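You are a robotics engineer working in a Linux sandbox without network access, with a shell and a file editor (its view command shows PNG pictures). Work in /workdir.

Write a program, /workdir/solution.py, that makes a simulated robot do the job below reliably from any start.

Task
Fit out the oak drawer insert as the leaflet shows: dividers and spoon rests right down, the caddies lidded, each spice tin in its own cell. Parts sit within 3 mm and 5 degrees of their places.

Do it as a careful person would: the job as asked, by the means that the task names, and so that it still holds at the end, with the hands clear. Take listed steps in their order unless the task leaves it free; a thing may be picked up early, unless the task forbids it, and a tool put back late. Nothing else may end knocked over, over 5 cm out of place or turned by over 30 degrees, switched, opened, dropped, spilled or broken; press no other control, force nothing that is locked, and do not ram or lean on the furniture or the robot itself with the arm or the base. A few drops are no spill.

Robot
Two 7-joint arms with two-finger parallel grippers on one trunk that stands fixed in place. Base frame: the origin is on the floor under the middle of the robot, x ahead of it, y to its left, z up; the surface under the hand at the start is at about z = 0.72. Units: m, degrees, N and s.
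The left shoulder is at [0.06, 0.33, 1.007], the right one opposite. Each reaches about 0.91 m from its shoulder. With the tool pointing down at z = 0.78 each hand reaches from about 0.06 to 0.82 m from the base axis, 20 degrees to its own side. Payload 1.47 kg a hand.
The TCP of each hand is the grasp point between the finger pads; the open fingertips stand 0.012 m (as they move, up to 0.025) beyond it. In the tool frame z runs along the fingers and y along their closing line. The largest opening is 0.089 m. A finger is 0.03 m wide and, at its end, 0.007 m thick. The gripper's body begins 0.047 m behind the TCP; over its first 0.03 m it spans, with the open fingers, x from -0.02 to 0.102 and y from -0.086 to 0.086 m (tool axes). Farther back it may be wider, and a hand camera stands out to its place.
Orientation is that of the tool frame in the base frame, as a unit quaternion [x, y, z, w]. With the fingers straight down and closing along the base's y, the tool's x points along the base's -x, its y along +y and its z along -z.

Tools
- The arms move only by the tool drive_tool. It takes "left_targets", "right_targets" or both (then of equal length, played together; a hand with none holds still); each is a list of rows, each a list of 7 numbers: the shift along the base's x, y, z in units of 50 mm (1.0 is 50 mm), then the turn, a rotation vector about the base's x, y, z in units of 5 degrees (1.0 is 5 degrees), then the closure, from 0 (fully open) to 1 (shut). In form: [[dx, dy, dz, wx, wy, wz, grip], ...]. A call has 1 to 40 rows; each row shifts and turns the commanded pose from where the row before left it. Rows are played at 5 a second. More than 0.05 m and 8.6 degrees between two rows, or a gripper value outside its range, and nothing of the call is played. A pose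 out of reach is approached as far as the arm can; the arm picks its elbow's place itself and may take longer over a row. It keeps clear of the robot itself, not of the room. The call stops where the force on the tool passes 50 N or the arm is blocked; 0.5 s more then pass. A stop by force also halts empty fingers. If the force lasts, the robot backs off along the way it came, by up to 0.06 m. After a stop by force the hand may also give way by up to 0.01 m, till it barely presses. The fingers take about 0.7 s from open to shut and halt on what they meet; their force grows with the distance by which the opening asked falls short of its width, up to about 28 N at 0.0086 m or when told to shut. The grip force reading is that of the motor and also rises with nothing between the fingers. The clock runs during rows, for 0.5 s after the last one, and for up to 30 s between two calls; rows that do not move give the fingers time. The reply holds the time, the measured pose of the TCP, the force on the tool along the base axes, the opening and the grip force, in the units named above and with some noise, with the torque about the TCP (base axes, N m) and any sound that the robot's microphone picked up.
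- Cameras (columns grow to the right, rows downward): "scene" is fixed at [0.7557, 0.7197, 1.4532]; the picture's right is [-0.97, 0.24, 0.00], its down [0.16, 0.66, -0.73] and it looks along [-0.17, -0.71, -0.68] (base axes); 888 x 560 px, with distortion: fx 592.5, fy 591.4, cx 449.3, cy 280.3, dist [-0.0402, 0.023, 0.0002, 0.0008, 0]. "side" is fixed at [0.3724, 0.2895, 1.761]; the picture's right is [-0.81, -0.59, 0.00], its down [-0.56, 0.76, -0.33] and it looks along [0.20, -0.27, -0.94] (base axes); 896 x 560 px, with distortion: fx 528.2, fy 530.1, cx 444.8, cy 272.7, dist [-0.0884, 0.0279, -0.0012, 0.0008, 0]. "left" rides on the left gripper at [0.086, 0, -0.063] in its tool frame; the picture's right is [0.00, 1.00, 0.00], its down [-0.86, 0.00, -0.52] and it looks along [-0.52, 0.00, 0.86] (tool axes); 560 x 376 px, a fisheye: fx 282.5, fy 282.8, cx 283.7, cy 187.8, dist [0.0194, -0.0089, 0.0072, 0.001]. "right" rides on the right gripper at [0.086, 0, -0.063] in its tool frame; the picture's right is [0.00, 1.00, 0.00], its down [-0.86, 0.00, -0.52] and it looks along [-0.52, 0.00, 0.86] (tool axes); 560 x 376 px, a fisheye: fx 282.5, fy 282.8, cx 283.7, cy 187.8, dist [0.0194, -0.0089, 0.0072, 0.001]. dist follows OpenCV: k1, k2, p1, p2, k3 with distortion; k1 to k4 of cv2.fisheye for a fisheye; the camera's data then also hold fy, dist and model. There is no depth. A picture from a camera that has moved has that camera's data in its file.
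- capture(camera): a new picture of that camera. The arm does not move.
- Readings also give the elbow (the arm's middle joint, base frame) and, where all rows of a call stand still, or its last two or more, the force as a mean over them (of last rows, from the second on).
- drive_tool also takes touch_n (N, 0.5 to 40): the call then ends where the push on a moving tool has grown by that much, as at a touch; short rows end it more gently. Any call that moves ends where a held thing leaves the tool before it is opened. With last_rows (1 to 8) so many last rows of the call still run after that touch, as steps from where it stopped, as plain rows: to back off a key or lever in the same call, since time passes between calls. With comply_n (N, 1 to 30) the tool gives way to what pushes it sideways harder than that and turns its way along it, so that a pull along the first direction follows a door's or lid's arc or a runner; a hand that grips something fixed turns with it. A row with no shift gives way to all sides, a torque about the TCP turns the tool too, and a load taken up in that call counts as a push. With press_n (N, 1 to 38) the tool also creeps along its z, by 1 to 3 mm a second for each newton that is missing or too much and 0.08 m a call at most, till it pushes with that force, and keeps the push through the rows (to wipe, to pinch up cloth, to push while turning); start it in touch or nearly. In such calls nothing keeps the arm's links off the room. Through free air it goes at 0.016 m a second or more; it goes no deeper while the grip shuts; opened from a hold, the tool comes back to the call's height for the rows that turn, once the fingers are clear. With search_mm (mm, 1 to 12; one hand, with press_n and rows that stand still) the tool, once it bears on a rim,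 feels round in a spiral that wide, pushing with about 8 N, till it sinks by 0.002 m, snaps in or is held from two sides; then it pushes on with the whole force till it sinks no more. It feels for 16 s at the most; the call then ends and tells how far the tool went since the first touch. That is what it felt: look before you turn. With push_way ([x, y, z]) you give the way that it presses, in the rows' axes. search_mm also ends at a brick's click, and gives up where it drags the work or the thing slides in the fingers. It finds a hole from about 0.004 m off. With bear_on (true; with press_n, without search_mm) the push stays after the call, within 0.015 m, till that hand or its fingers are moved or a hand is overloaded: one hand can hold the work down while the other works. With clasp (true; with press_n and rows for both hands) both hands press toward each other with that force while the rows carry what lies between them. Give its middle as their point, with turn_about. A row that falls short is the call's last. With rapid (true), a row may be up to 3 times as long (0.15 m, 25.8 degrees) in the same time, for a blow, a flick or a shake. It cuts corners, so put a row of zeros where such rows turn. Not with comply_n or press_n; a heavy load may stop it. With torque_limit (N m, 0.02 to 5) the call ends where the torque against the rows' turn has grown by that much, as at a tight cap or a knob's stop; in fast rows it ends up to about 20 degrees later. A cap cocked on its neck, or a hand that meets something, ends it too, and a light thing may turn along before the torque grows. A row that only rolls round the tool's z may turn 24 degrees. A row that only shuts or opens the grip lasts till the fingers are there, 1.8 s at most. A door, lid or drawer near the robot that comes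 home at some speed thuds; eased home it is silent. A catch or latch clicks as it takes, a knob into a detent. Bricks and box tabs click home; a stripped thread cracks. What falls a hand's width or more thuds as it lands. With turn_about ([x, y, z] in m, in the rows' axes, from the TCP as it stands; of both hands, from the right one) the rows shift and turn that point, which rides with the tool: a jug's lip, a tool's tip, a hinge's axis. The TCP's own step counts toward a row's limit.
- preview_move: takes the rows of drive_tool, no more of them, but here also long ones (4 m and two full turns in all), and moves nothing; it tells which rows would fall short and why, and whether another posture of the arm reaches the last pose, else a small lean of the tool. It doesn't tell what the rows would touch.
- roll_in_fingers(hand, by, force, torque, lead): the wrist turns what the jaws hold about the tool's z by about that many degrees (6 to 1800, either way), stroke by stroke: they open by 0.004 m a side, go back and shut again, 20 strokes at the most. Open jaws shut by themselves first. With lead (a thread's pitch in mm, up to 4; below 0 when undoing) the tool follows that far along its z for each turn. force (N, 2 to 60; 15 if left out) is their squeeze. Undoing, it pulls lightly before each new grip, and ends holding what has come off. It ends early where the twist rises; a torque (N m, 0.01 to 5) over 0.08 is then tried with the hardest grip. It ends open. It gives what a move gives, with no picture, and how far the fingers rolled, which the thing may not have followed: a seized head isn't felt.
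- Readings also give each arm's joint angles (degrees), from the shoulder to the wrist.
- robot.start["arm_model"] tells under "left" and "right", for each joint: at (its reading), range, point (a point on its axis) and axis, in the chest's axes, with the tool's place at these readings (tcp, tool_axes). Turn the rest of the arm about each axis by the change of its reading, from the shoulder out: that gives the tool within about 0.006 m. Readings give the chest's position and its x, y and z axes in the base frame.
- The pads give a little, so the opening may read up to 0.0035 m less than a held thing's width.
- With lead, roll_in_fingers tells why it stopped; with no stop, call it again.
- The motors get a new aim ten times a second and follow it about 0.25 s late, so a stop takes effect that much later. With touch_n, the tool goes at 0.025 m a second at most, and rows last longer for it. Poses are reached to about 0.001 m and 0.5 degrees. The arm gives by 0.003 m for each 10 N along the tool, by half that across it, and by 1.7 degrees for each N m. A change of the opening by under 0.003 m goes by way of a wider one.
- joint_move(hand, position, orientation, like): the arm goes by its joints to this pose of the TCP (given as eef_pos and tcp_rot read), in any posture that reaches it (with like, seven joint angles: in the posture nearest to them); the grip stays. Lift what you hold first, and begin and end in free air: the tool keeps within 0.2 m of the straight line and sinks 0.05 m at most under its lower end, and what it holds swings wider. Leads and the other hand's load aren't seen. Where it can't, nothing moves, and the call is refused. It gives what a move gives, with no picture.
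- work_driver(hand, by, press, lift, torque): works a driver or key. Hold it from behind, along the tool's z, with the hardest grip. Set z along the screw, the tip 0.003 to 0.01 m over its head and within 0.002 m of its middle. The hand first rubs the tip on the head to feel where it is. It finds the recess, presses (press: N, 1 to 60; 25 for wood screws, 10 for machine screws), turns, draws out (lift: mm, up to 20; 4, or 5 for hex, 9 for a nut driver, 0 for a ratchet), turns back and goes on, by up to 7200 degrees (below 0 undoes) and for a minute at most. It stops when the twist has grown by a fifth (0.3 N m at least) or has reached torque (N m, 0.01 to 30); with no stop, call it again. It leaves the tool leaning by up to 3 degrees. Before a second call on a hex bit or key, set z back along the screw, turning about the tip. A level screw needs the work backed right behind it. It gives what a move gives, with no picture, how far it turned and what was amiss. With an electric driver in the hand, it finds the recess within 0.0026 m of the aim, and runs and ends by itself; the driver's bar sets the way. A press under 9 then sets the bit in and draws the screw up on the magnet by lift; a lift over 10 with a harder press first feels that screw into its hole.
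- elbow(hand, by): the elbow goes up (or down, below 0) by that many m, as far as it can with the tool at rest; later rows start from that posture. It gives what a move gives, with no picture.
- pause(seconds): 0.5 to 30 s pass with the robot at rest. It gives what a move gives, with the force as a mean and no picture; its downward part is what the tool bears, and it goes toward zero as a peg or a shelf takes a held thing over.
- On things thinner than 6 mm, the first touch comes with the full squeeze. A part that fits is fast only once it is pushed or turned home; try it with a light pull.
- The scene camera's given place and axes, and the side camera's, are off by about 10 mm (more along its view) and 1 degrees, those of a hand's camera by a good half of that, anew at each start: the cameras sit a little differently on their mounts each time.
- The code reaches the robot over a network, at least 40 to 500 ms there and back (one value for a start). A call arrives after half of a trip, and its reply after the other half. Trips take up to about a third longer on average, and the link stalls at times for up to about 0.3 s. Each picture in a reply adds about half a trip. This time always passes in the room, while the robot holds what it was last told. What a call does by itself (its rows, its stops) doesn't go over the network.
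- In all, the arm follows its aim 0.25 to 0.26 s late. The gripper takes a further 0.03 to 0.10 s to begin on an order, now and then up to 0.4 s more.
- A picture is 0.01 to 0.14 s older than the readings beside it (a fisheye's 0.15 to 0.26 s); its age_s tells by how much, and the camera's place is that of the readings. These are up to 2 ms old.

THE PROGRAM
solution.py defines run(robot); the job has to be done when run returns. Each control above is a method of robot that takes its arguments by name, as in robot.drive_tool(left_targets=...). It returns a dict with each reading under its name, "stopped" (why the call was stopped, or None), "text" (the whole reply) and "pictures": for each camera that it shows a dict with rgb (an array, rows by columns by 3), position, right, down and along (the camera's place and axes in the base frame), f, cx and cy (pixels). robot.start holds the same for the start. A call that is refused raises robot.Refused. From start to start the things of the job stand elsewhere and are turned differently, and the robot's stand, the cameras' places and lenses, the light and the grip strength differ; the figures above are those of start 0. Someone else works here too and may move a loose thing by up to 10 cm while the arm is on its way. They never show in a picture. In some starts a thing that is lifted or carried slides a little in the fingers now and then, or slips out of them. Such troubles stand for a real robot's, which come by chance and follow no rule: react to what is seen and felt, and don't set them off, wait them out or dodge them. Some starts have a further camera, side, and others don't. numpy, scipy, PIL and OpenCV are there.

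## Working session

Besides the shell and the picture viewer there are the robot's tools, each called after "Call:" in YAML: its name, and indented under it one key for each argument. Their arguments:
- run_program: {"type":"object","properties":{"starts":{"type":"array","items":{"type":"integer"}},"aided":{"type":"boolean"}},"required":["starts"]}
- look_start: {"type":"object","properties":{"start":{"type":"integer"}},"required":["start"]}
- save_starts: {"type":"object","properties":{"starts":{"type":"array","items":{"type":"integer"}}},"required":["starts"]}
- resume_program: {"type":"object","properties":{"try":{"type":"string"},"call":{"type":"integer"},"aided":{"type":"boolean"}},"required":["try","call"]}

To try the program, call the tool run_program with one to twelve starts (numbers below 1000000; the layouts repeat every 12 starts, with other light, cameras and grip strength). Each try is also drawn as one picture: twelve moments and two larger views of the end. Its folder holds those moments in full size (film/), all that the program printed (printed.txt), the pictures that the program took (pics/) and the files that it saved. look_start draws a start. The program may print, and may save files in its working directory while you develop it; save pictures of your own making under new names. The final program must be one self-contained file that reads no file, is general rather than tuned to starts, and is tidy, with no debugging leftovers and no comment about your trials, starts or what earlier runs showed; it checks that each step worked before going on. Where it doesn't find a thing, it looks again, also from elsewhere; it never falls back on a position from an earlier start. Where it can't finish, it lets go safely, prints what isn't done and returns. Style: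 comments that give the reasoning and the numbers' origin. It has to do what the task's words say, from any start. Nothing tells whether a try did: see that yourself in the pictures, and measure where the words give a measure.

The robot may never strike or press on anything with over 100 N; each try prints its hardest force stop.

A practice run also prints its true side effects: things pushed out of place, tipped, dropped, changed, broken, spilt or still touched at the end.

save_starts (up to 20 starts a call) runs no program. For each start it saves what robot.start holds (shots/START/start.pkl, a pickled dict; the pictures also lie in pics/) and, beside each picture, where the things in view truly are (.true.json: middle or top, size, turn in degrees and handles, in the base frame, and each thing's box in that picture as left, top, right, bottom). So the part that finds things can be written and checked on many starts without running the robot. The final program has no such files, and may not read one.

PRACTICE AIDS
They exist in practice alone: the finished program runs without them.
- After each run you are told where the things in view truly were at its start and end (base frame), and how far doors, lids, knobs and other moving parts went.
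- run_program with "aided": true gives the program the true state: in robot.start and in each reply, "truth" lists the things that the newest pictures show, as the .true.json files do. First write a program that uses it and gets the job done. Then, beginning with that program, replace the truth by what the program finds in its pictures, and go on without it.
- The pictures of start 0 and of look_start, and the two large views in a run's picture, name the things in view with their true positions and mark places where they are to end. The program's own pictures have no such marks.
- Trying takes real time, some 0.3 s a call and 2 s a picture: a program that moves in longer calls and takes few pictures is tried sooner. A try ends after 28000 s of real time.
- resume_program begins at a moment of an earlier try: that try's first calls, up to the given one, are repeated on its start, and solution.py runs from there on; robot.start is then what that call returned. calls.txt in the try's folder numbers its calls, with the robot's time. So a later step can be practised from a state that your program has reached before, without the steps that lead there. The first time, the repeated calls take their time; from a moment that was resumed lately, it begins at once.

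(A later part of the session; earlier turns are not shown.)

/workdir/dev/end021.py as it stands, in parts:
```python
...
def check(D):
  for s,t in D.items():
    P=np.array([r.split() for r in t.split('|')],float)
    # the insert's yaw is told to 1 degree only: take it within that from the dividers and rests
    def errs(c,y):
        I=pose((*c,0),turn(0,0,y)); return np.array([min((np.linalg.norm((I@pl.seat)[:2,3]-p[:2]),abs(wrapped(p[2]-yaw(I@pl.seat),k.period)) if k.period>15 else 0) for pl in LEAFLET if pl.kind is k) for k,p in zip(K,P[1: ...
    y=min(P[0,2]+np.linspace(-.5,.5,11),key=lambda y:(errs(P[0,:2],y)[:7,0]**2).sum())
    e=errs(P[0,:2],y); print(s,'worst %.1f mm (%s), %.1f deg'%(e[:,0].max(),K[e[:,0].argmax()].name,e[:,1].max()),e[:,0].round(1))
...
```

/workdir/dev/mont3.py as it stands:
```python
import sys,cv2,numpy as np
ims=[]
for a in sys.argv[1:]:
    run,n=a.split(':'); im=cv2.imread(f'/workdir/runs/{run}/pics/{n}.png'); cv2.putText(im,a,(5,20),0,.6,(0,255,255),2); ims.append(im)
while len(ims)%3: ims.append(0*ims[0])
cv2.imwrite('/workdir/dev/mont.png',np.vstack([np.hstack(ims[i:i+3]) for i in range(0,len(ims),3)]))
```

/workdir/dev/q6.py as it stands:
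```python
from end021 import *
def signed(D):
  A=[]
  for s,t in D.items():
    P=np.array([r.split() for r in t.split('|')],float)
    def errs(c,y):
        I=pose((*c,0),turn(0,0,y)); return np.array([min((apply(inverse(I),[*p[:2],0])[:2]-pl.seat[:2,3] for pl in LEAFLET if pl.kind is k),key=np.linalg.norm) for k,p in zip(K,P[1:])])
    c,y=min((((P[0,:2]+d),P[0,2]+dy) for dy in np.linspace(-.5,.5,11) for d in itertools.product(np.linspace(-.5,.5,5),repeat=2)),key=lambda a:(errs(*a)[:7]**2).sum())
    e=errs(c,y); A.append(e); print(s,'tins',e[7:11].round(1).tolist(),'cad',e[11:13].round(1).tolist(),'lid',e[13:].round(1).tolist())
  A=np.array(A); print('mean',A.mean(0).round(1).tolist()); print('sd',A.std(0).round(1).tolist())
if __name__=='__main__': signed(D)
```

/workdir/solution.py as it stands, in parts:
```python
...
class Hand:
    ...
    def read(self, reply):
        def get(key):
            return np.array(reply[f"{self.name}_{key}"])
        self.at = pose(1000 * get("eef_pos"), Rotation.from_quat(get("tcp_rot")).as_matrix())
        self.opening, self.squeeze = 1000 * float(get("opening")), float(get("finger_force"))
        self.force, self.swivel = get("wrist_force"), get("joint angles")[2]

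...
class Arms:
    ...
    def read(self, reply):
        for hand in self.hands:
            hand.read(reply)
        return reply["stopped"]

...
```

Call:
run_program:
  starts: [130,139,140,141,142,143,144,145,146,147,148,149]
  aided: false

```text
start 130: the program ran to its end; ended at 1228 s after 718 calls; force stops 0; side effects: none; picture: runs/025_start130/film.png
truly, at the start (base frame, m): oak drawer insert middle [0.546, -0.017, 0.748], turned -94.0 degrees; long divider middle [0.75, -0.01, 0.747], turned -90.0 degrees; cross divider middle [0.615, 0.29, 0.747], turned 0.0 degrees; long divider middle [0.792, -0.01, 0.747], turned -90.0 degrees; cross divider middle [0.615, 0.246, 0.747], turned 0.0 degrees; spoon rest middle [0.451, 0.379, 0.745], turned -38.0 degrees; spoon rest middle [0.575, 0.404, 0.745], turned -2.0 degrees; spoon rest middle [0.791, 0.232, 0.745], turned 36.0 degrees; pepper tin middle [0.492, -0.374, 0.751], turned -93.0 degrees; paprika tin middle [0.616, -0.284, 0.751], turned -88.0 degrees; thyme tin middle [0.602, -0.379, 0.751], turned -120.0 degrees; curry tin middle [0.446, -0.271, 0.751], turned -88.0 degrees; walnut caddy middle [0.702, -0.292, 0.749], turned -94.0 degrees; caddy lid middle [0.781, -0.287, 0.733], turned -88.0 degrees; walnut caddy middle [0.695, -0.373, 0.749], turned -90.0 degrees; caddy lid middle [0.781, -0.393, 0.733], turned -105.0 degrees
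truly, at the end (base frame, m): oak drawer insert middle [0.547, -0.017, 0.748], turned -94.0 degrees; long divider middle [0.512, -0.014, 0.754], turned -94.0 degrees; cross divider middle [0.542, -0.072, 0.754], turned -4.0 degrees; long divider middle [0.581, -0.019, 0.754], turned -94.0 degrees; cross divider middle [0.538, -0.14, 0.754], turned -4.0 degrees; spoon rest middle [0.621, 0.073, 0.751], turned -4.0 degrees; spoon rest middle [0.553, 0.077, 0.751], turned -4.0 degrees; spoon rest middle [0.484, 0.083, 0.751], turned -4.0 degrees; pepper tin middle [0.541, -0.106, 0.763], turned -86.0 degrees; paprika tin middle [0.536, -0.175, 0.763], turned -92.0 degrees; thyme tin middle [0.472, -0.101, 0.763], turned 30.0 degrees; curry tin middle [0.468, -0.17, 0.763], turned -91.0 degrees; walnut caddy middle [0.61, -0.11, 0.761], turned -94.0 degrees; caddy lid middle [0.609, -0.111, 0.797], turned -94.0 degrees; walnut caddy middle [0.605, -0.179, 0.761], turned -94.0 degrees; caddy lid middle [0.605, -0.179, 0.797], turned -94.0 degrees
Mishap: the thyme tin has left the fingers
All parts are in their places.

start 139: the program ran to its end; ended at 1224 s after 762 calls; force stops 0; side effects: none; picture: runs/025_start139/film.png
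truly, at the start (base frame, m): oak drawer insert middle [0.581, 0.005, 0.748], turned -98.0 degrees; long divider middle [0.75, -0.01, 0.747], turned -90.0 degrees; cross divider middle [0.615, 0.29, 0.747], turned 0.0 degrees; long divider middle [0.792, -0.01, 0.747], turned -90.0 degrees; cross divider middle [0.615, 0.246, 0.747], turned 0.0 degrees; spoon rest middle [0.434, 0.364, 0.745], turned -28.0 degrees; spoon rest middle [0.558, 0.356, 0.745], turned 37.0 degrees; spoon rest middle [0.806, 0.361, 0.745], turned 1.0 degrees; pepper tin middle [0.426, -0.352, 0.751], turned -67.0 degrees; paprika tin middle [0.619, -0.284, 0.751], turned -89.0 degrees; thyme tin middle [0.509, -0.395, 0.751], turned -98.0 degrees; curry tin middle [0.478, -0.26, 0.751], turned -100.0 degrees; walnut caddy middle [0.696, -0.282, 0.749], turned -95.0 degrees; caddy lid middle [0.777, -0.256, 0.733], turned -96.0 degrees; walnut caddy middle [0.674, -0.416, 0.749], turned -92.0 degrees; caddy lid middle [0.758, -0.412, 0.733], turned -82.0 degrees
truly, at the end (base frame, m): oak drawer insert middle [0.581, 0.005, 0.748], turned -98.0 degrees; long divider middle [0.547, 0.009, 0.754], turned -98.0 degrees; cross divider middle [0.574, -0.05, 0.754], turned -8.0 degrees; long divider middle [0.615, 0.0, 0.754], turned -98.0 degrees; cross divider middle [0.564, -0.118, 0.754], turned -8.0 degrees; spoon rest middle [0.663, 0.089, 0.751], turned -8.0 degrees; spoon rest middle [0.594, 0.098, 0.751], turned -8.0 degrees; spoon rest middle [0.526, 0.108, 0.751], turned -8.0 degrees; pepper tin middle [0.569, -0.084, 0.763], turned -70.0 degrees; paprika tin middle [0.559, -0.152, 0.763], turned -92.0 degrees; thyme tin middle [0.5, -0.074, 0.763], turned -95.0 degrees;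 curry tin middle [0.49, -0.143, 0.763], turned -99.0 degrees; walnut caddy middle [0.637, -0.095, 0.761], turned -98.0 degrees; caddy lid middle [0.637, -0.094, 0.797], turned -98.0 degrees; walnut caddy middle [0.627, -0.162, 0.761], turned -98.0 degrees; caddy lid middle [0.628, -0.162, 0.797], turned -98.0 degrees
Mishap: the cross divider has left the fingers
Mishap: the caddy isn't where it was
All parts are in their places.

start 140: the program ran to its end; ended at 1122 s after 700 calls; force stops 0; side effects: none; picture: runs/025_start140/film.png
truly, at the start (base frame, m): oak drawer insert middle [0.6, -0.01, 0.748], turned -95.0 degrees; long divider middle [0.75, -0.01, 0.747], turned -90.0 degrees; cross divider middle [0.615, 0.29, 0.747], turned 0.0 degrees; long divider middle [0.792, -0.01, 0.747], turned -90.0 degrees; cross divider middle [0.615, 0.246, 0.747], turned 0.0 degrees; spoon rest middle [0.546, 0.353, 0.745], turned 28.0 degrees; spoon rest middle [0.628, 0.368, 0.745], turned -1.0 degrees; spoon rest middle [0.625, 0.426, 0.745], turned -32.0 degrees; pepper tin middle [0.424, -0.337, 0.751], turned -71.0 degrees; paprika tin middle [0.606, -0.265, 0.751], turned -84.0 degrees; thyme tin middle [0.516, -0.371, 0.751], turned -64.0 degrees; curry tin middle [0.513, -0.285, 0.751], turned -87.0 degrees; walnut caddy middle [0.685, -0.265, 0.749], turned -87.0 degrees; caddy lid middle [0.783, -0.275, 0.733], turned -83.0 degrees; walnut caddy middle [0.61, -0.405, 0.749], turned -62.0 degrees; caddy lid middle [0.762, -0.414, 0.733], turned -91.0 degrees
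truly, at the end (base frame, m): oak drawer insert middle [0.6, -0.01, 0.748], turned -95.0 degrees; long divider middle [0.566, -0.007, 0.754], turned -95.0 degrees; cross divider middle [0.595, -0.064, 0.754], turned -5.0 degrees; long divider middle [0.634, -0.013, 0.754], turned -95.0 degrees; cross divider middle [0.589, -0.133, 0.754], turned -5.0 degrees; spoon rest middle [0.676, 0.078, 0.751], turned -5.0 degrees; spoon rest middle [0.608, 0.084, 0.751], turned -5.0 degrees; spoon rest middle [0.54, 0.09, 0.751], turned -4.0 degrees; pepper tin middle [0.591, -0.1, 0.763], turned -63.0 degrees; paprika tin middle [0.586, -0.168, 0.763], turned -81.0 degrees; thyme tin middle [0.523, -0.093, 0.763], turned -62.0 degrees; curry tin middle [0.518, -0.161, 0.763], turned -83.0 degrees; walnut caddy middle [0.661, -0.105, 0.761], turned -95.0 degrees; caddy lid middle [0.661, -0.105, 0.797], turned -95.0 degrees; walnut caddy middle [0.655, -0.174, 0.761], turned -5.0 degrees; caddy lid middle [0.655, -0.174, 0.797], turned -96.0 degrees
Mishap: the cross divider has left the fingers
All parts are in their places.

start 141: the program ran to its end; ended at 1219 s after 638 calls; force stops 0; side effects: none; picture: runs/025_start141/film.png
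truly, at the start (base frame, m): oak drawer insert middle [0.549, -0.022, 0.748], turned -94.0 degrees; long divider middle [0.75, -0.01, 0.747], turned -90.0 degrees; cross divider middle [0.615, 0.29, 0.747], turned 0.0 degrees; long divider middle [0.792, -0.01, 0.747], turned -90.0 degrees; cross divider middle [0.615, 0.246, 0.747], turned 0.0 degrees; spoon rest middle [0.424, 0.354, 0.745], turned 37.0 degrees; spoon rest middle [0.573, 0.392, 0.745], turned 9.0 degrees; spoon rest middle [0.726, 0.394, 0.745], turned -18.0 degrees; pepper tin middle [0.508, -0.41, 0.751], turned -79.0 degrees; paprika tin middle [0.596, -0.281, 0.751], turned -99.0 degrees; thyme tin middle [0.606, -0.406, 0.751], turned -89.0 degrees; curry tin middle [0.425, -0.282, 0.751], turned -111.0 degrees; walnut caddy middle [0.705, -0.288, 0.749], turned -82.0 degrees; caddy lid middle [0.791, -0.286, 0.733], turned -95.0 degrees; walnut caddy middle [0.687, -0.397, 0.749], turned -79.0 degrees; caddy lid middle [0.781, -0.37, 0.733], turned -87.0 degrees
truly, at the end (base frame, m): oak drawer insert middle [0.549, -0.022, 0.748], turned -94.0 degrees; long divider middle [0.514, -0.02, 0.754], turned -93.0 degrees; cross divider middle [0.545, -0.077, 0.754], turned -4.0 degrees; long divider middle [0.583, -0.024, 0.754], turned -94.0 degrees; cross divider middle [0.541, -0.145, 0.754], turned -4.0 degrees; spoon rest middle [0.624, 0.068, 0.751], turned -4.0 degrees; spoon rest middle [0.555, 0.072, 0.751], turned -3.0 degrees; spoon rest middle [0.486, 0.078, 0.751], turned -4.0 degrees; pepper tin middle [0.544, -0.111, 0.763], turned -72.0 degrees; paprika tin middle [0.539, -0.18, 0.763], turned -99.0 degrees; thyme tin middle [0.474, -0.107, 0.763], turned -97.0 degrees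; curry tin middle [0.47, -0.176, 0.763], turned -105.0 degrees; walnut caddy middle [0.613, -0.115, 0.761], turned -93.0 degrees; caddy lid middle [0.613, -0.114, 0.797], turned -93.0 degrees; walnut caddy middle [0.608, -0.184, 0.761], turned -3.0 degrees; caddy lid middle [0.608, -0.184, 0.797], turned -93.0 degrees
All parts are in their places.

start 142: the program ran to its end; ended at 1076 s after 675 calls; force stops 0; side effects: none; picture: runs/025_start142/film.png
truly, at the start (base frame, m): oak drawer insert middle [0.546, -0.017, 0.748], turned -94.0 degrees; long divider middle [0.75, -0.01, 0.747], turned -90.0 degrees; cross divider middle [0.615, 0.29, 0.747], turned 0.0 degrees; long divider middle [0.792, -0.01, 0.747], turned -90.0 degrees; cross divider middle [0.615, 0.246, 0.747], turned 0.0 degrees; spoon rest middle [0.451, 0.379, 0.745], turned -38.0 degrees; spoon rest middle [0.575, 0.404, 0.745], turned -2.0 degrees; spoon rest middle [0.791, 0.232, 0.745], turned 36.0 degrees; pepper tin middle [0.492, -0.374, 0.751], turned -93.0 degrees; paprika tin middle [0.616, -0.284, 0.751], turned -88.0 degrees; thyme tin middle [0.602, -0.379, 0.751], turned -120.0 degrees; curry tin middle [0.446, -0.271, 0.751], turned -88.0 degrees; walnut caddy middle [0.702, -0.292, 0.749], turned -94.0 degrees; caddy lid middle [0.781, -0.287, 0.733], turned -88.0 degrees; walnut caddy middle [0.695, -0.373, 0.749], turned -90.0 degrees; caddy lid middle [0.781, -0.393, 0.733], turned -105.0 degrees
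truly, at the end (base frame, m): oak drawer insert middle [0.547, -0.017, 0.748], turned -94.0 degrees; long divider middle [0.512, -0.014, 0.754], turned -94.0 degrees; cross divider middle [0.543, -0.071, 0.754], turned -4.0 degrees; long divider middle [0.581, -0.019, 0.754], turned -94.0 degrees; cross divider middle [0.538, -0.141, 0.754], turned -4.0 degrees; spoon rest middle [0.622, 0.073, 0.751], turned -4.0 degrees; spoon rest middle [0.554, 0.078, 0.751], turned -4.0 degrees; spoon rest middle [0.484, 0.082, 0.751], turned -4.0 degrees; pepper tin middle [0.54, -0.106, 0.763], turned -97.0 degrees; paprika tin middle [0.537, -0.175, 0.763], turned -87.0 degrees; thyme tin middle [0.472, -0.102, 0.763], turned -122.0 degrees; curry tin middle [0.467, -0.17, 0.763], turned -94.0 degrees; walnut caddy middle [0.61, -0.11, 0.761], turned -94.0 degrees; caddy lid middle [0.609, -0.11, 0.797], turned -94.0 degrees; walnut caddy middle [0.605, -0.18, 0.761], turned -94.0 degrees; caddy lid middle [0.605, -0.179, 0.797], turned -94.0 degrees
Mishap: the lid isn't where it was
All parts are in their places.

start 143: the program ran to its end; ended at 1078 s after 625 calls; force stops 0; side effects: none; picture: runs/025_start143/film.png
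truly, at the start (base frame, m): oak drawer insert middle [0.571, -0.001, 0.748], turned -81.0 degrees; long divider middle [0.75, -0.01, 0.747], turned -90.0 degrees; cross divider middle [0.615, 0.29, 0.747], turned 0.0 degrees; long divider middle [0.792, -0.01, 0.747], turned -90.0 degrees; cross divider middle [0.615, 0.246, 0.747], turned 0.0 degrees; spoon rest middle [0.454, 0.272, 0.745], turned 33.0 degrees; spoon rest middle [0.625, 0.372, 0.745], turned 17.0 degrees; spoon rest middle [0.757, 0.39, 0.745], turned -22.0 degrees; pepper tin middle [0.402, -0.307, 0.751], turned -93.0 degrees; paprika tin middle [0.611, -0.292, 0.751], turned -102.0 degrees; thyme tin middle [0.524, -0.373, 0.751], turned -117.0 degrees; curry tin middle [0.5, -0.28, 0.751], turned -77.0 degrees; walnut caddy middle [0.696, -0.294, 0.749], turned -90.0 degrees; caddy lid middle [0.787, -0.28, 0.733], turned -87.0 degrees; walnut caddy middle [0.635, -0.401, 0.749], turned -88.0 degrees; caddy lid middle [0.75, -0.399, 0.733], turned -91.0 degrees
truly, at the end (base frame, m): oak drawer insert middle [0.571, -0.001, 0.748], turned -81.0 degrees; long divider middle [0.537, -0.006, 0.754], turned -81.0 degrees; cross divider middle [0.58, -0.055, 0.754], turned 9.0 degrees; long divider middle [0.605, 0.005, 0.754], turned -81.0 degrees; cross divider middle [0.591, -0.124, 0.754], turned 9.0 degrees; spoon rest middle [0.625, 0.103, 0.751], turned 9.0 degrees; spoon rest middle [0.556, 0.092, 0.751], turned 9.0 degrees; spoon rest middle [0.489, 0.081, 0.751], turned 9.0 degrees; pepper tin middle [0.586, -0.09, 0.763], turned -99.0 degrees; paprika tin middle [0.596, -0.158, 0.763], turned -104.0 degrees; thyme tin middle [0.518, -0.101, 0.763], turned -123.0 degrees;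 curry tin middle [0.529, -0.169, 0.763], turned -70.0 degrees; walnut caddy middle [0.653, -0.08, 0.761], turned -81.0 degrees; caddy lid middle [0.653, -0.079, 0.797], turned -80.0 degrees; walnut caddy middle [0.665, -0.146, 0.761], turned -81.0 degrees; caddy lid middle [0.665, -0.147, 0.797], turned -81.0 degrees
All parts are in their places.

start 144: the program ran to its end; ended at 1184 s after 667 calls; force stops 0; side effects: none; picture: runs/025_start144/film.png
truly, at the start (base frame, m): oak drawer insert middle [0.571, -0.001, 0.748], turned -104.0 degrees; long divider middle [0.75, -0.01, 0.747], turned -90.0 degrees; cross divider middle [0.615, 0.29, 0.747], turned 0.0 degrees; long divider middle [0.792, -0.01, 0.747], turned -90.0 degrees; cross divider middle [0.615, 0.246, 0.747], turned 0.0 degrees; spoon rest middle [0.5, 0.394, 0.745], turned 17.0 degrees; spoon rest middle [0.578, 0.396, 0.745], turned -3.0 degrees; spoon rest middle [0.81, 0.336, 0.745], turned 7.0 degrees; pepper tin middle [0.427, -0.318, 0.751], turned -61.0 degrees; paprika tin middle [0.607, -0.272, 0.751], turned -94.0 degrees; thyme tin middle [0.54, -0.347, 0.751], turned -89.0 degrees; curry tin middle [0.52, -0.273, 0.751], turned -92.0 degrees; walnut caddy middle [0.694, -0.278, 0.749], turned -85.0 degrees; caddy lid middle [0.773, -0.291, 0.733], turned -92.0 degrees; walnut caddy middle [0.633, -0.378, 0.749], turned -102.0 degrees; caddy lid middle [0.738, -0.397, 0.733], turned -102.0 degrees
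truly, at the end (base frame, m): oak drawer insert middle [0.571, -0.001, 0.748], turned -104.0 degrees; long divider middle [0.537, 0.007, 0.754], turned -104.0 degrees; cross divider middle [0.557, -0.055, 0.754], turned -14.0 degrees; long divider middle [0.604, -0.009, 0.754], turned -104.0 degrees; cross divider middle [0.541, -0.121, 0.754], turned -14.0 degrees; spoon rest middle [0.661, 0.074, 0.751], turned -14.0 degrees; spoon rest middle [0.594, 0.09, 0.751], turned -14.0 degrees; spoon rest middle [0.527, 0.107, 0.751], turned -14.0 degrees; pepper tin middle [0.55, -0.089, 0.763], turned -63.0 degrees; paprika tin middle [0.533, -0.156, 0.763], turned -99.0 degrees; thyme tin middle [0.482, -0.072, 0.763], turned -83.0 degrees; curry tin middle [0.466, -0.139, 0.763], turned -90.0 degrees; walnut caddy middle [0.616, -0.105, 0.761], turned -104.0 degrees; caddy lid middle [0.616, -0.105, 0.797], turned -104.0 degrees; walnut caddy middle [0.601, -0.172, 0.761], turned -103.0 degrees; caddy lid middle [0.6, -0.172, 0.797], turned -103.0 degrees
All parts are in their places.

start 145: the program ran to its end; ended at 1055 s after 642 calls; force stops 0; side effects: none; picture: runs/025_start145/film.png
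truly, at the start (base frame, m): oak drawer insert middle [0.565, 0.016, 0.748], turned -97.0 degrees; long divider middle [0.75, -0.01, 0.747], turned -90.0 degrees; cross divider middle [0.615, 0.29, 0.747], turned 0.0 degrees; long divider middle [0.792, -0.01, 0.747], turned -90.0 degrees; cross divider middle [0.615, 0.246, 0.747], turned 0.0 degrees; spoon rest middle [0.54, 0.407, 0.745], turned 39.0 degrees; spoon rest middle [0.501, 0.335, 0.745], turned -16.0 degrees; spoon rest middle [0.677, 0.386, 0.745], turned 36.0 degrees; pepper tin middle [0.432, -0.271, 0.751], turned -56.0 degrees; paprika tin middle [0.609, -0.254, 0.751], turned -102.0 degrees; thyme tin middle [0.469, -0.382, 0.751], turned -92.0 degrees; curry tin middle [0.518, -0.293, 0.751], turned -95.0 degrees; walnut caddy middle [0.688, -0.25, 0.749], turned -88.0 degrees; caddy lid middle [0.794, -0.286, 0.733], turned -93.0 degrees; walnut caddy middle [0.697, -0.35, 0.749], turned -101.0 degrees; caddy lid middle [0.728, -0.439, 0.733], turned -101.0 degrees
truly, at the end (base frame, m): oak drawer insert middle [0.565, 0.016, 0.748], turned -97.0 degrees; long divider middle [0.531, 0.02, 0.754], turned -97.0 degrees; cross divider middle [0.559, -0.039, 0.754], turned -7.0 degrees; long divider middle [0.599, 0.012, 0.754], turned -97.0 degrees; cross divider middle [0.551, -0.107, 0.754], turned -6.0 degrees; spoon rest middle [0.576, 0.11, 0.751], turned -7.0 degrees; spoon rest middle [0.644, 0.102, 0.751], turned -7.0 degrees; spoon rest middle [0.507, 0.117, 0.751], turned -7.0 degrees; pepper tin middle [0.553, -0.074, 0.763], turned -61.0 degrees; paprika tin middle [0.546, -0.141, 0.763], turned -95.0 degrees; thyme tin middle [0.487, -0.065, 0.763], turned -87.0 degrees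; curry tin middle [0.478, -0.133, 0.763], turned -99.0 degrees; walnut caddy middle [0.623, -0.082, 0.761], turned -96.0 degrees; caddy lid middle [0.623, -0.082, 0.797], turned -96.0 degrees; walnut caddy middle [0.615, -0.15, 0.761], turned -96.0 degrees; caddy lid middle [0.615, -0.15, 0.797], turned -96.0 degrees
All parts are in their places.

start 146: the program ran to its end; ended at 1075 s after 652 calls; force stops 0; side effects: none; picture: runs/025_start146/film.png
truly, at the start (base frame, m): oak drawer insert middle [0.551, 0.01, 0.748], turned -100.0 degrees; long divider middle [0.75, -0.01, 0.747], turned -90.0 degrees; cross divider middle [0.615, 0.29, 0.747], turned 0.0 degrees; long divider middle [0.792, -0.01, 0.747], turned -90.0 degrees; cross divider middle [0.615, 0.246, 0.747], turned 0.0 degrees; spoon rest middle [0.457, 0.275, 0.745], turned -10.0 degrees; spoon rest middle [0.527, 0.333, 0.745], turned 19.0 degrees; spoon rest middle [0.609, 0.372, 0.745], turned -23.0 degrees; pepper tin middle [0.418, -0.333, 0.751], turned -53.0 degrees; paprika tin middle [0.613, -0.262, 0.751], turned -96.0 degrees; thyme tin middle [0.579, -0.389, 0.751], turned -116.0 degrees; curry tin middle [0.534, -0.269, 0.751], turned -97.0 degrees; walnut caddy middle [0.689, -0.278, 0.749], turned -91.0 degrees; caddy lid middle [0.781, -0.264, 0.733], turned -95.0 degrees; walnut caddy middle [0.674, -0.359, 0.749], turned -106.0 degrees; caddy lid middle [0.686, -0.457, 0.733], turned -122.0 degrees
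truly, at the end (base frame, m): oak drawer insert middle [0.552, 0.01, 0.748], turned -100.0 degrees; long divider middle [0.518, 0.015, 0.754], turned -100.0 degrees; cross divider middle [0.543, -0.045, 0.754], turned -10.0 degrees; long divider middle [0.586, 0.004, 0.754], turned -100.0 degrees; cross divider middle [0.531, -0.113, 0.754], turned -10.0 degrees; spoon rest middle [0.635, 0.092, 0.751], turned -9.0 degrees; spoon rest middle [0.569, 0.102, 0.751], turned -9.0 degrees; spoon rest middle [0.499, 0.114, 0.751], turned -9.0 degrees; pepper tin middle [0.537, -0.079, 0.763], turned -55.0 degrees; paprika tin middle [0.525, -0.148, 0.763], turned -103.0 degrees; thyme tin middle [0.468, -0.067, 0.763], turned -118.0 degrees; curry tin middle [0.457, -0.136, 0.763], turned -102.0 degrees; walnut caddy middle [0.605, -0.09, 0.761], turned -100.0 degrees; caddy lid middle [0.605, -0.091, 0.797], turned -100.0 degrees; walnut caddy middle [0.595, -0.159, 0.761], turned -100.0 degrees; caddy lid middle [0.594, -0.159, 0.797], turned -100.0 degrees
All parts are in their places.

start 147: the program ran to its end; ended at 1323 s after 763 calls; force stops 0; side effects: none; picture: runs/025_start147/film.png
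truly, at the start (base frame, m): oak drawer insert middle [0.577, -0.003, 0.748], turned -85.0 degrees; long divider middle [0.75, -0.01, 0.747], turned -90.0 degrees; cross divider middle [0.615, 0.29, 0.747], turned 0.0 degrees; long divider middle [0.792, -0.01, 0.747], turned -90.0 degrees; cross divider middle [0.615, 0.246, 0.747], turned 0.0 degrees; spoon rest middle [0.506, 0.365, 0.745], turned -27.0 degrees; spoon rest middle [0.605, 0.367, 0.745], turned -24.0 degrees; spoon rest middle [0.768, 0.377, 0.745], turned -11.0 degrees; pepper tin middle [0.429, -0.313, 0.751], turned -128.0 degrees; paprika tin middle [0.608, -0.29, 0.751], turned -107.0 degrees; thyme tin middle [0.547, -0.387, 0.751], turned -54.0 degrees; curry tin middle [0.523, -0.275, 0.751], turned -90.0 degrees; walnut caddy middle [0.693, -0.291, 0.749], turned -91.0 degrees; caddy lid middle [0.776, -0.257, 0.733], turned -103.0 degrees; walnut caddy middle [0.648, -0.377, 0.749], turned -74.0 degrees; caddy lid middle [0.743, -0.401, 0.733], turned -74.0 degrees
truly, at the end (base frame, m): oak drawer insert middle [0.577, -0.003, 0.748], turned -85.0 degrees; long divider middle [0.543, -0.006, 0.754], turned -85.0 degrees; cross divider middle [0.582, -0.059, 0.754], turned 5.0 degrees; long divider middle [0.612, -0.001, 0.754], turned -85.0 degrees; cross divider middle [0.588, -0.127, 0.754], turned 5.0 degrees; spoon rest middle [0.638, 0.096, 0.751], turned -175.0 degrees; spoon rest middle [0.568, 0.09, 0.751], turned 5.0 degrees; spoon rest middle [0.501, 0.085, 0.751], turned 5.0 degrees; pepper tin middle [0.585, -0.093, 0.763], turned -122.0 degrees; paprika tin middle [0.59, -0.161, 0.763], turned -112.0 degrees; thyme tin middle [0.516, -0.098, 0.763], turned -43.0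 degrees; curry tin middle [0.522, -0.167, 0.763], turned -93.0 degrees; walnut caddy middle [0.654, -0.087, 0.761], turned -86.0 degrees; caddy lid middle [0.654, -0.087, 0.797], turned -85.0 degrees; walnut caddy middle [0.659, -0.156, 0.761], turned -86.0 degrees; caddy lid middle [0.66, -0.155, 0.797], turned -86.0 degrees
Mishap: the spoon rest has left the fingers
Mishap: the caddy isn't where it was
Mishap: the thyme tin has left the fingers
All parts are in their places.

start 148: the program ran to its end; ended at 1096 s after 688 calls; force stops 0; side effects: none; picture: runs/025_start148/film.png
truly, at the start (base frame, m): oak drawer insert middle [0.555, -0.005, 0.748], turned -104.0 degrees; long divider middle [0.75, -0.01, 0.747], turned -90.0 degrees; cross divider middle [0.615, 0.29, 0.747], turned 0.0 degrees; long divider middle [0.792, -0.01, 0.747], turned -90.0 degrees; cross divider middle [0.615, 0.246, 0.747], turned 0.0 degrees; spoon rest middle [0.5, 0.367, 0.745], turned -26.0 degrees; spoon rest middle [0.598, 0.361, 0.745], turned 18.0 degrees; spoon rest middle [0.72, 0.334, 0.745], turned -29.0 degrees; pepper tin middle [0.403, -0.326, 0.751], turned -91.0 degrees; paprika tin middle [0.594, -0.292, 0.751], turned -94.0 degrees; thyme tin middle [0.508, -0.387, 0.751], turned -83.0 degrees; curry tin middle [0.51, -0.294, 0.751], turned -83.0 degrees; walnut caddy middle [0.674, -0.293, 0.749], turned -93.0 degrees; caddy lid middle [0.773, -0.258, 0.733], turned -94.0 degrees; walnut caddy middle [0.63, -0.4, 0.749], turned -86.0 degrees; caddy lid middle [0.777, -0.36, 0.733], turned -121.0 degrees
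truly, at the end (base frame, m): oak drawer insert middle [0.555, -0.005, 0.748], turned -104.0 degrees; long divider middle [0.521, 0.003, 0.754], turned -104.0 degrees; cross divider middle [0.541, -0.059, 0.754], turned -14.0 degrees; long divider middle [0.588, -0.014, 0.754], turned -104.0 degrees; cross divider middle [0.524, -0.126, 0.754], turned -14.0 degrees; spoon rest middle [0.645, 0.069, 0.751], turned -15.0 degrees; spoon rest middle [0.578, 0.086, 0.751], turned -14.0 degrees; spoon rest middle [0.511, 0.103, 0.751], turned -14.0 degrees; pepper tin middle [0.532, -0.093, 0.763], turned -90.0 degrees; paprika tin middle [0.516, -0.16, 0.763], turned -94.0 degrees; thyme tin middle [0.466, -0.075, 0.763], turned -80.0 degrees; curry tin middle [0.449, -0.142, 0.763], turned -81.0 degrees; walnut caddy middle [0.599, -0.11, 0.761], turned -104.0 degrees; caddy lid middle [0.599, -0.11, 0.797], turned -104.0 degrees; walnut caddy middle [0.582, -0.177, 0.761], turned -14.0 degrees; caddy lid middle [0.582, -0.177, 0.797], turned -104.0 degrees
Mishap: the fingers didn't get the lid
All parts are in their places.

start 149: the program ran to its end; ended at 1223 s after 686 calls; force stops 0; side effects: none; picture: runs/025_start149/film.png
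truly, at the start (base frame, m): oak drawer insert middle [0.548, 0.003, 0.748], turned -97.0 degrees; long divider middle [0.75, -0.01, 0.747], turned -90.0 degrees; cross divider middle [0.615, 0.29, 0.747], turned 0.0 degrees; long divider middle [0.792, -0.01, 0.747], turned -90.0 degrees; cross divider middle [0.615, 0.246, 0.747], turned 0.0 degrees; spoon rest middle [0.506, 0.391, 0.745], turned -11.0 degrees; spoon rest middle [0.634, 0.396, 0.745], turned -12.0 degrees; spoon rest middle [0.771, 0.315, 0.745], turned 21.0 degrees; pepper tin middle [0.387, -0.356, 0.751], turned -83.0 degrees; paprika tin middle [0.603, -0.264, 0.751], turned -81.0 degrees; thyme tin middle [0.542, -0.398, 0.751], turned -61.0 degrees; curry tin middle [0.476, -0.269, 0.751], turned -93.0 degrees; walnut caddy middle [0.692, -0.282, 0.749], turned -109.0 degrees; caddy lid middle [0.776, -0.268, 0.733], turned -85.0 degrees; walnut caddy middle [0.668, -0.411, 0.749], turned -61.0 degrees; caddy lid middle [0.761, -0.392, 0.733], turned -81.0 degrees
truly, at the end (base frame, m): oak drawer insert middle [0.548, 0.003, 0.748], turned -97.0 degrees; long divider middle [0.514, 0.007, 0.754], turned -97.0 degrees; cross divider middle [0.542, -0.052, 0.754], turned -7.0 degrees; long divider middle [0.583, -0.002, 0.754], turned -97.0 degrees; cross divider middle [0.533, -0.12, 0.754], turned -7.0 degrees; spoon rest middle [0.629, 0.087, 0.751], turned -7.0 degrees; spoon rest middle [0.561, 0.096, 0.751], turned -7.0 degrees; spoon rest middle [0.492, 0.105, 0.751], turned -7.0 degrees; pepper tin middle [0.537, -0.085, 0.763], turned -80.0 degrees; paprika tin middle [0.528, -0.154, 0.763], turned -80.0 degrees; thyme tin middle [0.468, -0.077, 0.763], turned -53.0 degrees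; curry tin middle [0.459, -0.145, 0.763], turned -87.0 degrees; walnut caddy middle [0.606, -0.094, 0.761], turned -97.0 degrees; caddy lid middle [0.605, -0.094, 0.797], turned -97.0 degrees; walnut caddy middle [0.596, -0.162, 0.761], turned -7.0 degrees; caddy lid middle [0.597, -0.162, 0.797], turned -97.0 degrees
Mishap: the caddy isn't where it was
All parts are in their places.
```

```bash
cd /workdir; ./keeppics 025; cp solution.py keep_025.py; cmp solution.py runs/025_start149/solution.py && echo same-as-run; cd dev; cat > end025.py <<'E'
from q6 import *
D={
130:"547 -17 -94|512 -14 -94|581 -19 -94|542 -72 -4|538 -140 -4|621 73 -4|553 77 -4|484 83 -4|541 -106 0|536 -175 0|472 -101 0|468 -170 0|610 -110 -94|605 -179 -94|609 -111 -94|605 -179 -94",
139:"581 5 -98|547 9 -98|615 0 -98|574 -50 -8|564 -118 -8|663 89 -8|594 98 -8|526 108 -8|569 -84 0|559 -152 0|500 -74 0|490 -143 0|637 -95 -98|627 -162 -98|637 -94 -98|628 -162 -98",
140:"600 -10 -95|566 -7 -95|634 -13 -95|595 -64 -5|589 -133 -5|676 78 -5|608 84 -5|540 90 -4|591 -100 0|586 -168 0|523 -93 0|518 -161 0|661 -105 -95|655 -174 -5|661 -105 -95|655 -174 -96",
141:"549 -22 -94|514 -20 -93|583 -24 -94|545 -77 -4|541 -145 -4|624 68 -4|555 72 -3|486 78 -4|544 -111 0|539 -180 0|474 -107 0|470 -176 0|613 -115 -93|608 -184 -3|613 -114 -93|608 -184 -93",
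142:"547 -17 -94|512 -14 -94|581 -19 -94|543 -71 -4|538 -141 -4|622 73 -4|554 78 -4|484 82 -4|540 -106 0|537 -175 0|472 -102 0|467 -170 0|610 -110 -94|605 -180 -94|609 -110 -94|605 -179 -94",
143:"571 -1 -81|537 -6 -81|605 5 -81|580 -55 9|591 -124 9|625 103 9|556 92 9|489 81 9|586 -90 0|596 -158 0|518 -101 0|529 -169 0|653 -80 -81|665 -146 -81|653 -79 -80|665 -147 -81",
144:"571 -1 -104|537 7 -104|604 -9 -104|557 -55 -14|541 -121 -14|661 74 -14|594 90 -14|527 107 -14|550 -89 0|533 -156 0|482 -72 0|466 -139 0|616 -105 -104|601 -172 -103|616 -105 -104|600 -172 -103",
145:"565 16 -97|531 20 -97|599 12 -97|559 -39 -7|551 -107 -6|576 110 -7|644 102 -7|507 117 -7|553 -74 0|546 -141 0|487 -65 0|478 -133 0|623 -82 -96|615 -150 -96|623 -82 -96|615 -150 -96",
146:"552 10 -100|518 15 -100|586 4 -100|543 -45 -10|531 -113 -10|635 92 -9|569 102 -9|499 114 -9|537 -79 0|525 -148 0|468 -67 0|457 -136 0|605 -90 -100|595 -159 -100|605 -91 -100|594 -159 -100",
147:"577 -3 -85|543 -6 -85|612 -1 -85|582 -59 5|588 -127 5|638 96 -175|568 90 5|501 85 5|585 -93 0|590 -161 0|516 -98 0|522 -167 0|654 -87 -86|659 -156 -86|654 -87 -85|660 -155 -86",
148:"555 -5 -104|521 3 -104|588 -14 -104|541 -59 -14|524 -126 -14|645 69 -15|578 86 -14|511 103 -14|532 -93 0|516 -160 0|466 -75 0|449 -142 0|599 -110 -104|582 -177 -14|599 -110 -104|582 -177 -104",
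149:"548 3 -97|514 7 -97|583 -2 -97|542 -52 -7|533 -120 -7|629 87 -7|561 96 -7|492 105 -7|537 -85 0|528 -154 0|468 -77 0|459 -145 0|606 -94 -97|596 -162 -7|605 -94 -97|597 -162 -97"}
if __name__=='__main__': check(D)
E
python3 end025.py; cd ..; grep -H Mishap runs/025_start*/printed.txt; grep -n '#D\|log(\|inject\|open(\|truth' solution.py; awk 'length>120' solution.py | wc -l; echo; for s in 148 149 139 142 147; do echo $s; ls runs/025_start$s/pics | grep png | sed 's/.png//; s/_left/L/; s/_right/R/' | tr '\n' ' ' | cut -c330-1100; echo; done
```

```text
same-as-run
130 worst 1.4 mm (spoon rest), 0.1 deg [0.9 0.5 1.3 0.9 1.4 0.4 1.4 0.3 0.3 0.6 0.8 1.  0.8 0.8 0.8]
139 worst 1.9 mm (caddy), 0.1 deg [0.8 0.3 0.8 0.2 0.7 0.4 0.4 0.5 0.2 0.4 1.  1.9 0.8 0.9 0.7]
140 worst 1.5 mm (pepper tin), 1.0 deg [0.4 0.4 0.8 0.6 1.  0.2 0.5 1.5 0.2 0.5 1.  0.2 0.1 0.2 0.1]
141 worst 2.2 mm (lid), 0.8 deg [0.6 0.5 0.4 0.8 0.5 0.3 1.4 1.  0.5 0.3 0.5 1.4 1.  2.2 1. ]
142 worst 1.2 mm (lid), 0.1 deg [0.9 0.5 0.9 0.6 0.7 1.1 0.6 1.  0.8 0.4 0.6 1.  0.2 1.2 0.8]
143 worst 1.5 mm (curry tin), 1.0 deg [0.4 0.6 0.5 0.8 0.6 0.3 1.  1.2 0.5 1.4 1.5 1.4 1.3 0.4 1.1]
144 worst 1.8 mm (caddy), 1.1 deg [0.7 0.6 0.9 0.3 0.4 0.5 0.3 1.4 1.4 1.  1.2 0.4 1.8 0.4 0.8]
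145 worst 2.2 mm (pepper tin), 0.5 deg [0.3 0.3 0.4 0.2 0.4 0.3 0.5 2.2 1.2 0.7 0.8 1.3 0.9 1.3 0.9]
146 worst 1.9 mm (paprika tin), 0.5 deg [0.7 0.3 0.8 0.9 0.7 1.8 0.6 0.8 1.9 1.2 1.3 0.4 1.7 1.4 1.3]
147 worst 1.3 mm (spoon rest), 0.9 deg [0.4 1.1 1.2 0.6 0.9 1.3 0.8 0.9 0.5 0.1 0.3 0.9 1.  0.9 0.7]
148 worst 1.6 mm (pepper tin), 0.7 deg [0.8 0.6 0.8 0.9 0.4 0.5 0.6 1.6 1.4 0.3 0.5 1.4 1.5 1.4 1.5]
149 worst 1.5 mm (lid), 0.4 deg [0.5 1.  1.2 1.  0.8 1.  0.5 0.9 0.5 0.1 0.3 1.3 1.1 0.6 1.5]
runs/025_start130/printed.txt:Mishap: the thyme tin has left the fingers
runs/025_start139/printed.txt:Mishap: the cross divider has left the fingers
runs/025_start139/printed.txt:Mishap: the caddy isn't where it was
runs/025_start140/printed.txt:Mishap: the cross divider has left the fingers
runs/025_start142/printed.txt:Mishap: the lid isn't where it was
runs/025_start147/printed.txt:Mishap: the spoon rest has left the fingers
runs/025_start147/printed.txt:Mishap: the caddy isn't where it was
runs/025_start147/printed.txt:Mishap: the thyme tin has left the fingers
runs/025_start148/printed.txt:Mishap: the fingers didn't get the lid
runs/025_start149/printed.txt:Mishap: the caddy isn't where it was
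0

148
334R 342L 350L 358L 361R 371L 380L 390L 393R 404L 410R 417L 420L 423L 426L 432R 443R 457R 462R 473R 485R 490R 493R 496R 499R 505L 513R 522R 536R 540R 552R 556R 559R 564R 574R 581R 584R 587R 590R 593R 600L 607R 615R 627R 631R 639R 650R 654R 657R 660R 663R 669L 676R 686R 698R 702R 711R 722R 725R 728R 732R 735R 740L 

149
333L 341L 344R 354L 363L 372L 375R 385L 393R 399L 402L 405L 408L 415R 424R 439R 444R 448R 452R 455R 458R 462R 467R 476R 488R 492R 495R 498R 501R 508L 515R 525R 548R 552R 561R 574R 578R 581R 584R 587R 593L 601R 611R 625R 631R 639R 648R 651R 654R 657R 661R 667L 674R 682R 697R 702R 711R 723R 726R 729R 732R 735R 740L 

139
310R 323L 329L 340L 343R 354L 359R 363R 367R 371R 378L 383L 393L 396R 406L 414L 425L 428R 437L 444L 453L 456R 465L 473R 479L 482L 485L 488L 494R 503R 516R 521R 526R 529R 532R 535R 538R 543R 551R 568R 572R 575R 578R 581R 588L 595R 603R 611R 617R 625R 640R 644R 647R 650R 654R 660L 667R 676R 704R 708R 716R 727R 731R 734R 738R 741R 747L 755R 763R 770R 775R 783R 796R 800R 803R 806R 809R 815L 

142
340L 349L 353R 361L 369L 379L 382R 392L 398R 405L 408L 411L 414L 421R 429R 443R 447R 457R 477R 481R 484R 487R 490R 496L 503R 507R 511R 514R 520R 528R 536R 541R 552R 563R 566R 569R 572R 575R 582L 589R 597R 609R 614R 622R 634R 637R 640R 643R 646R 652L 659R 668R 685R 690R 701R 711R 714R 718R 721R 724R 727R 

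147
324L 327L 332L 364L 373L 376R 385L 393L 401L 404R 414L 421L 430L 433R 441L 447R 454L 457L 460L 463L 469R 474R 478R 481R 484R 487R 492R 502R 509R 513R 521R 533R 536R 539R 542R 545R 551L 558R 566R 574R 578R 587R 603R 607R 610R 613R 616R 623L 629R 638R 647R 652R 662R 672R 675R 678R 681R 684R 691L 698R 709R 712R 715R 718R 721R 726R 761R 769R 777R 782R 790R 799R 802R 805R 808R 811R 817L 
```

View /workdir/runs/025_start147/film.png

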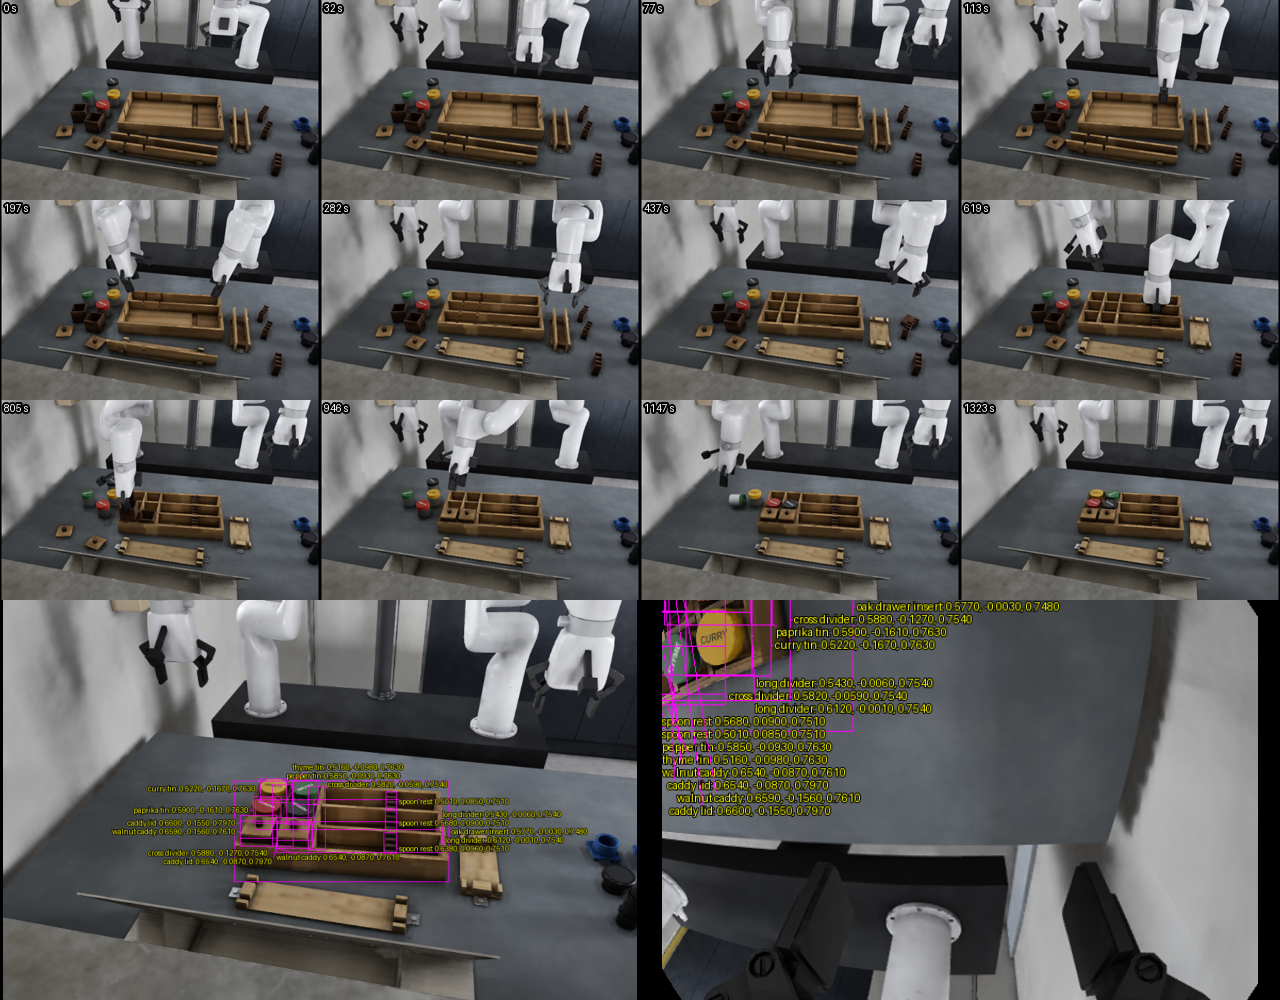

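```bash
cd /workdir/dev; R=025_start148; python3 mont3.py $R:513_right $R:522_right $R:536_right $R:540_right $R:552_right $R:564_right; cd ..; python3 - <<'E'
import ast
t=ast.parse(open('solution.py').read())
print([a.name for n in ast.walk(t) if isinstance(n,ast.Import) for a in n.names],[n.module for n in ast.walk(t) if isinstance(n,ast.ImportFrom)])
E
grep -n -i 'start [0-9]\|trial\|debug\|todo' solution.py; cmp solution.py runs/025_start148/solution.py && echo unchanged-since-last-run
```

```text
['collections', 'copy', 'functools', 'itertools', 'cv2', 'numpy'] ['scipy', 'scipy.spatial.transform']
938:        # The fingers may start 0.5 s late and need 0.7 s for their whole way.
unchanged-since-last-run
```

View /workdir/dev/mont.png

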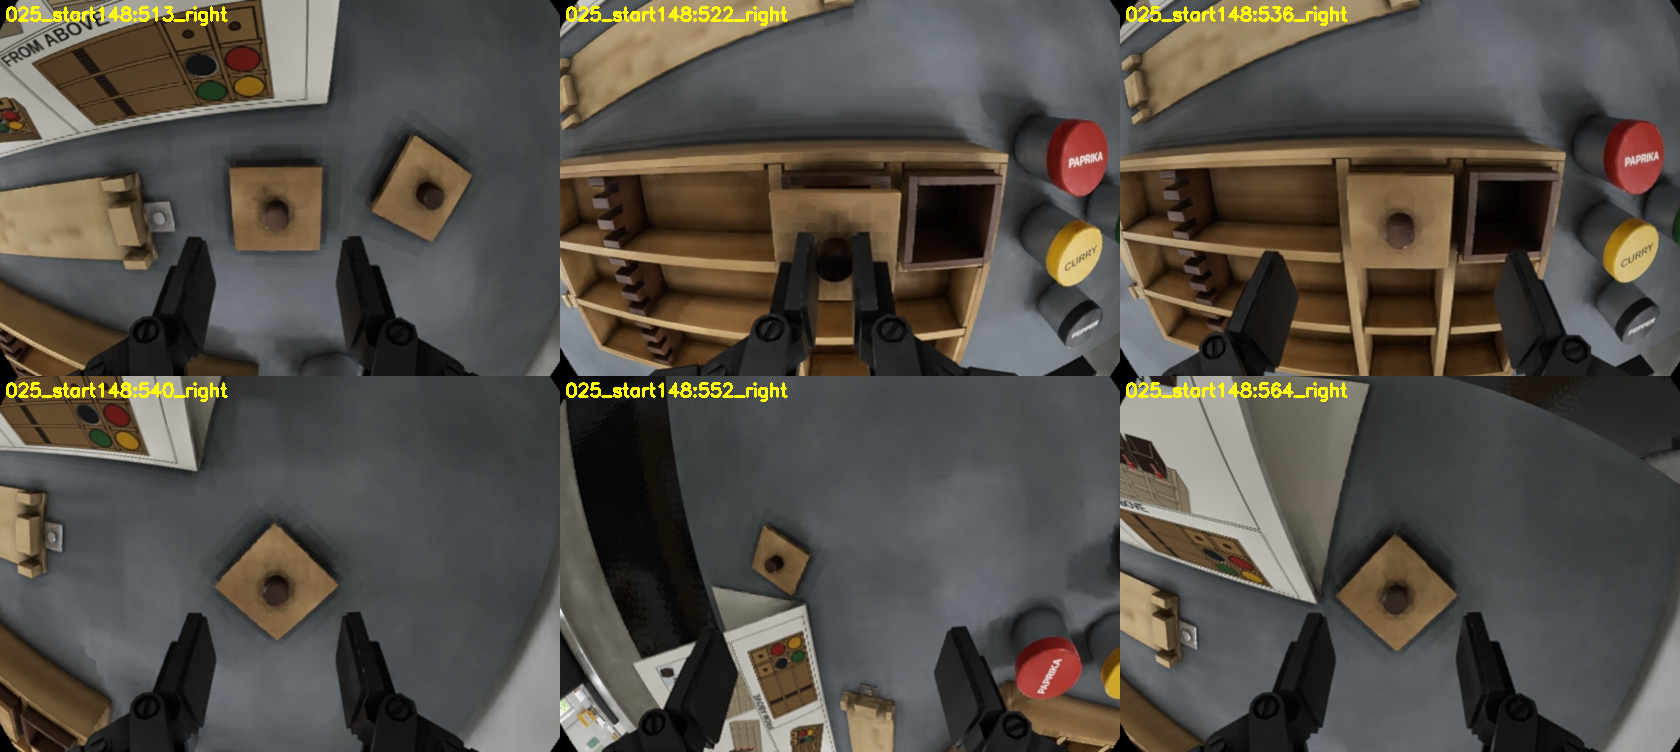

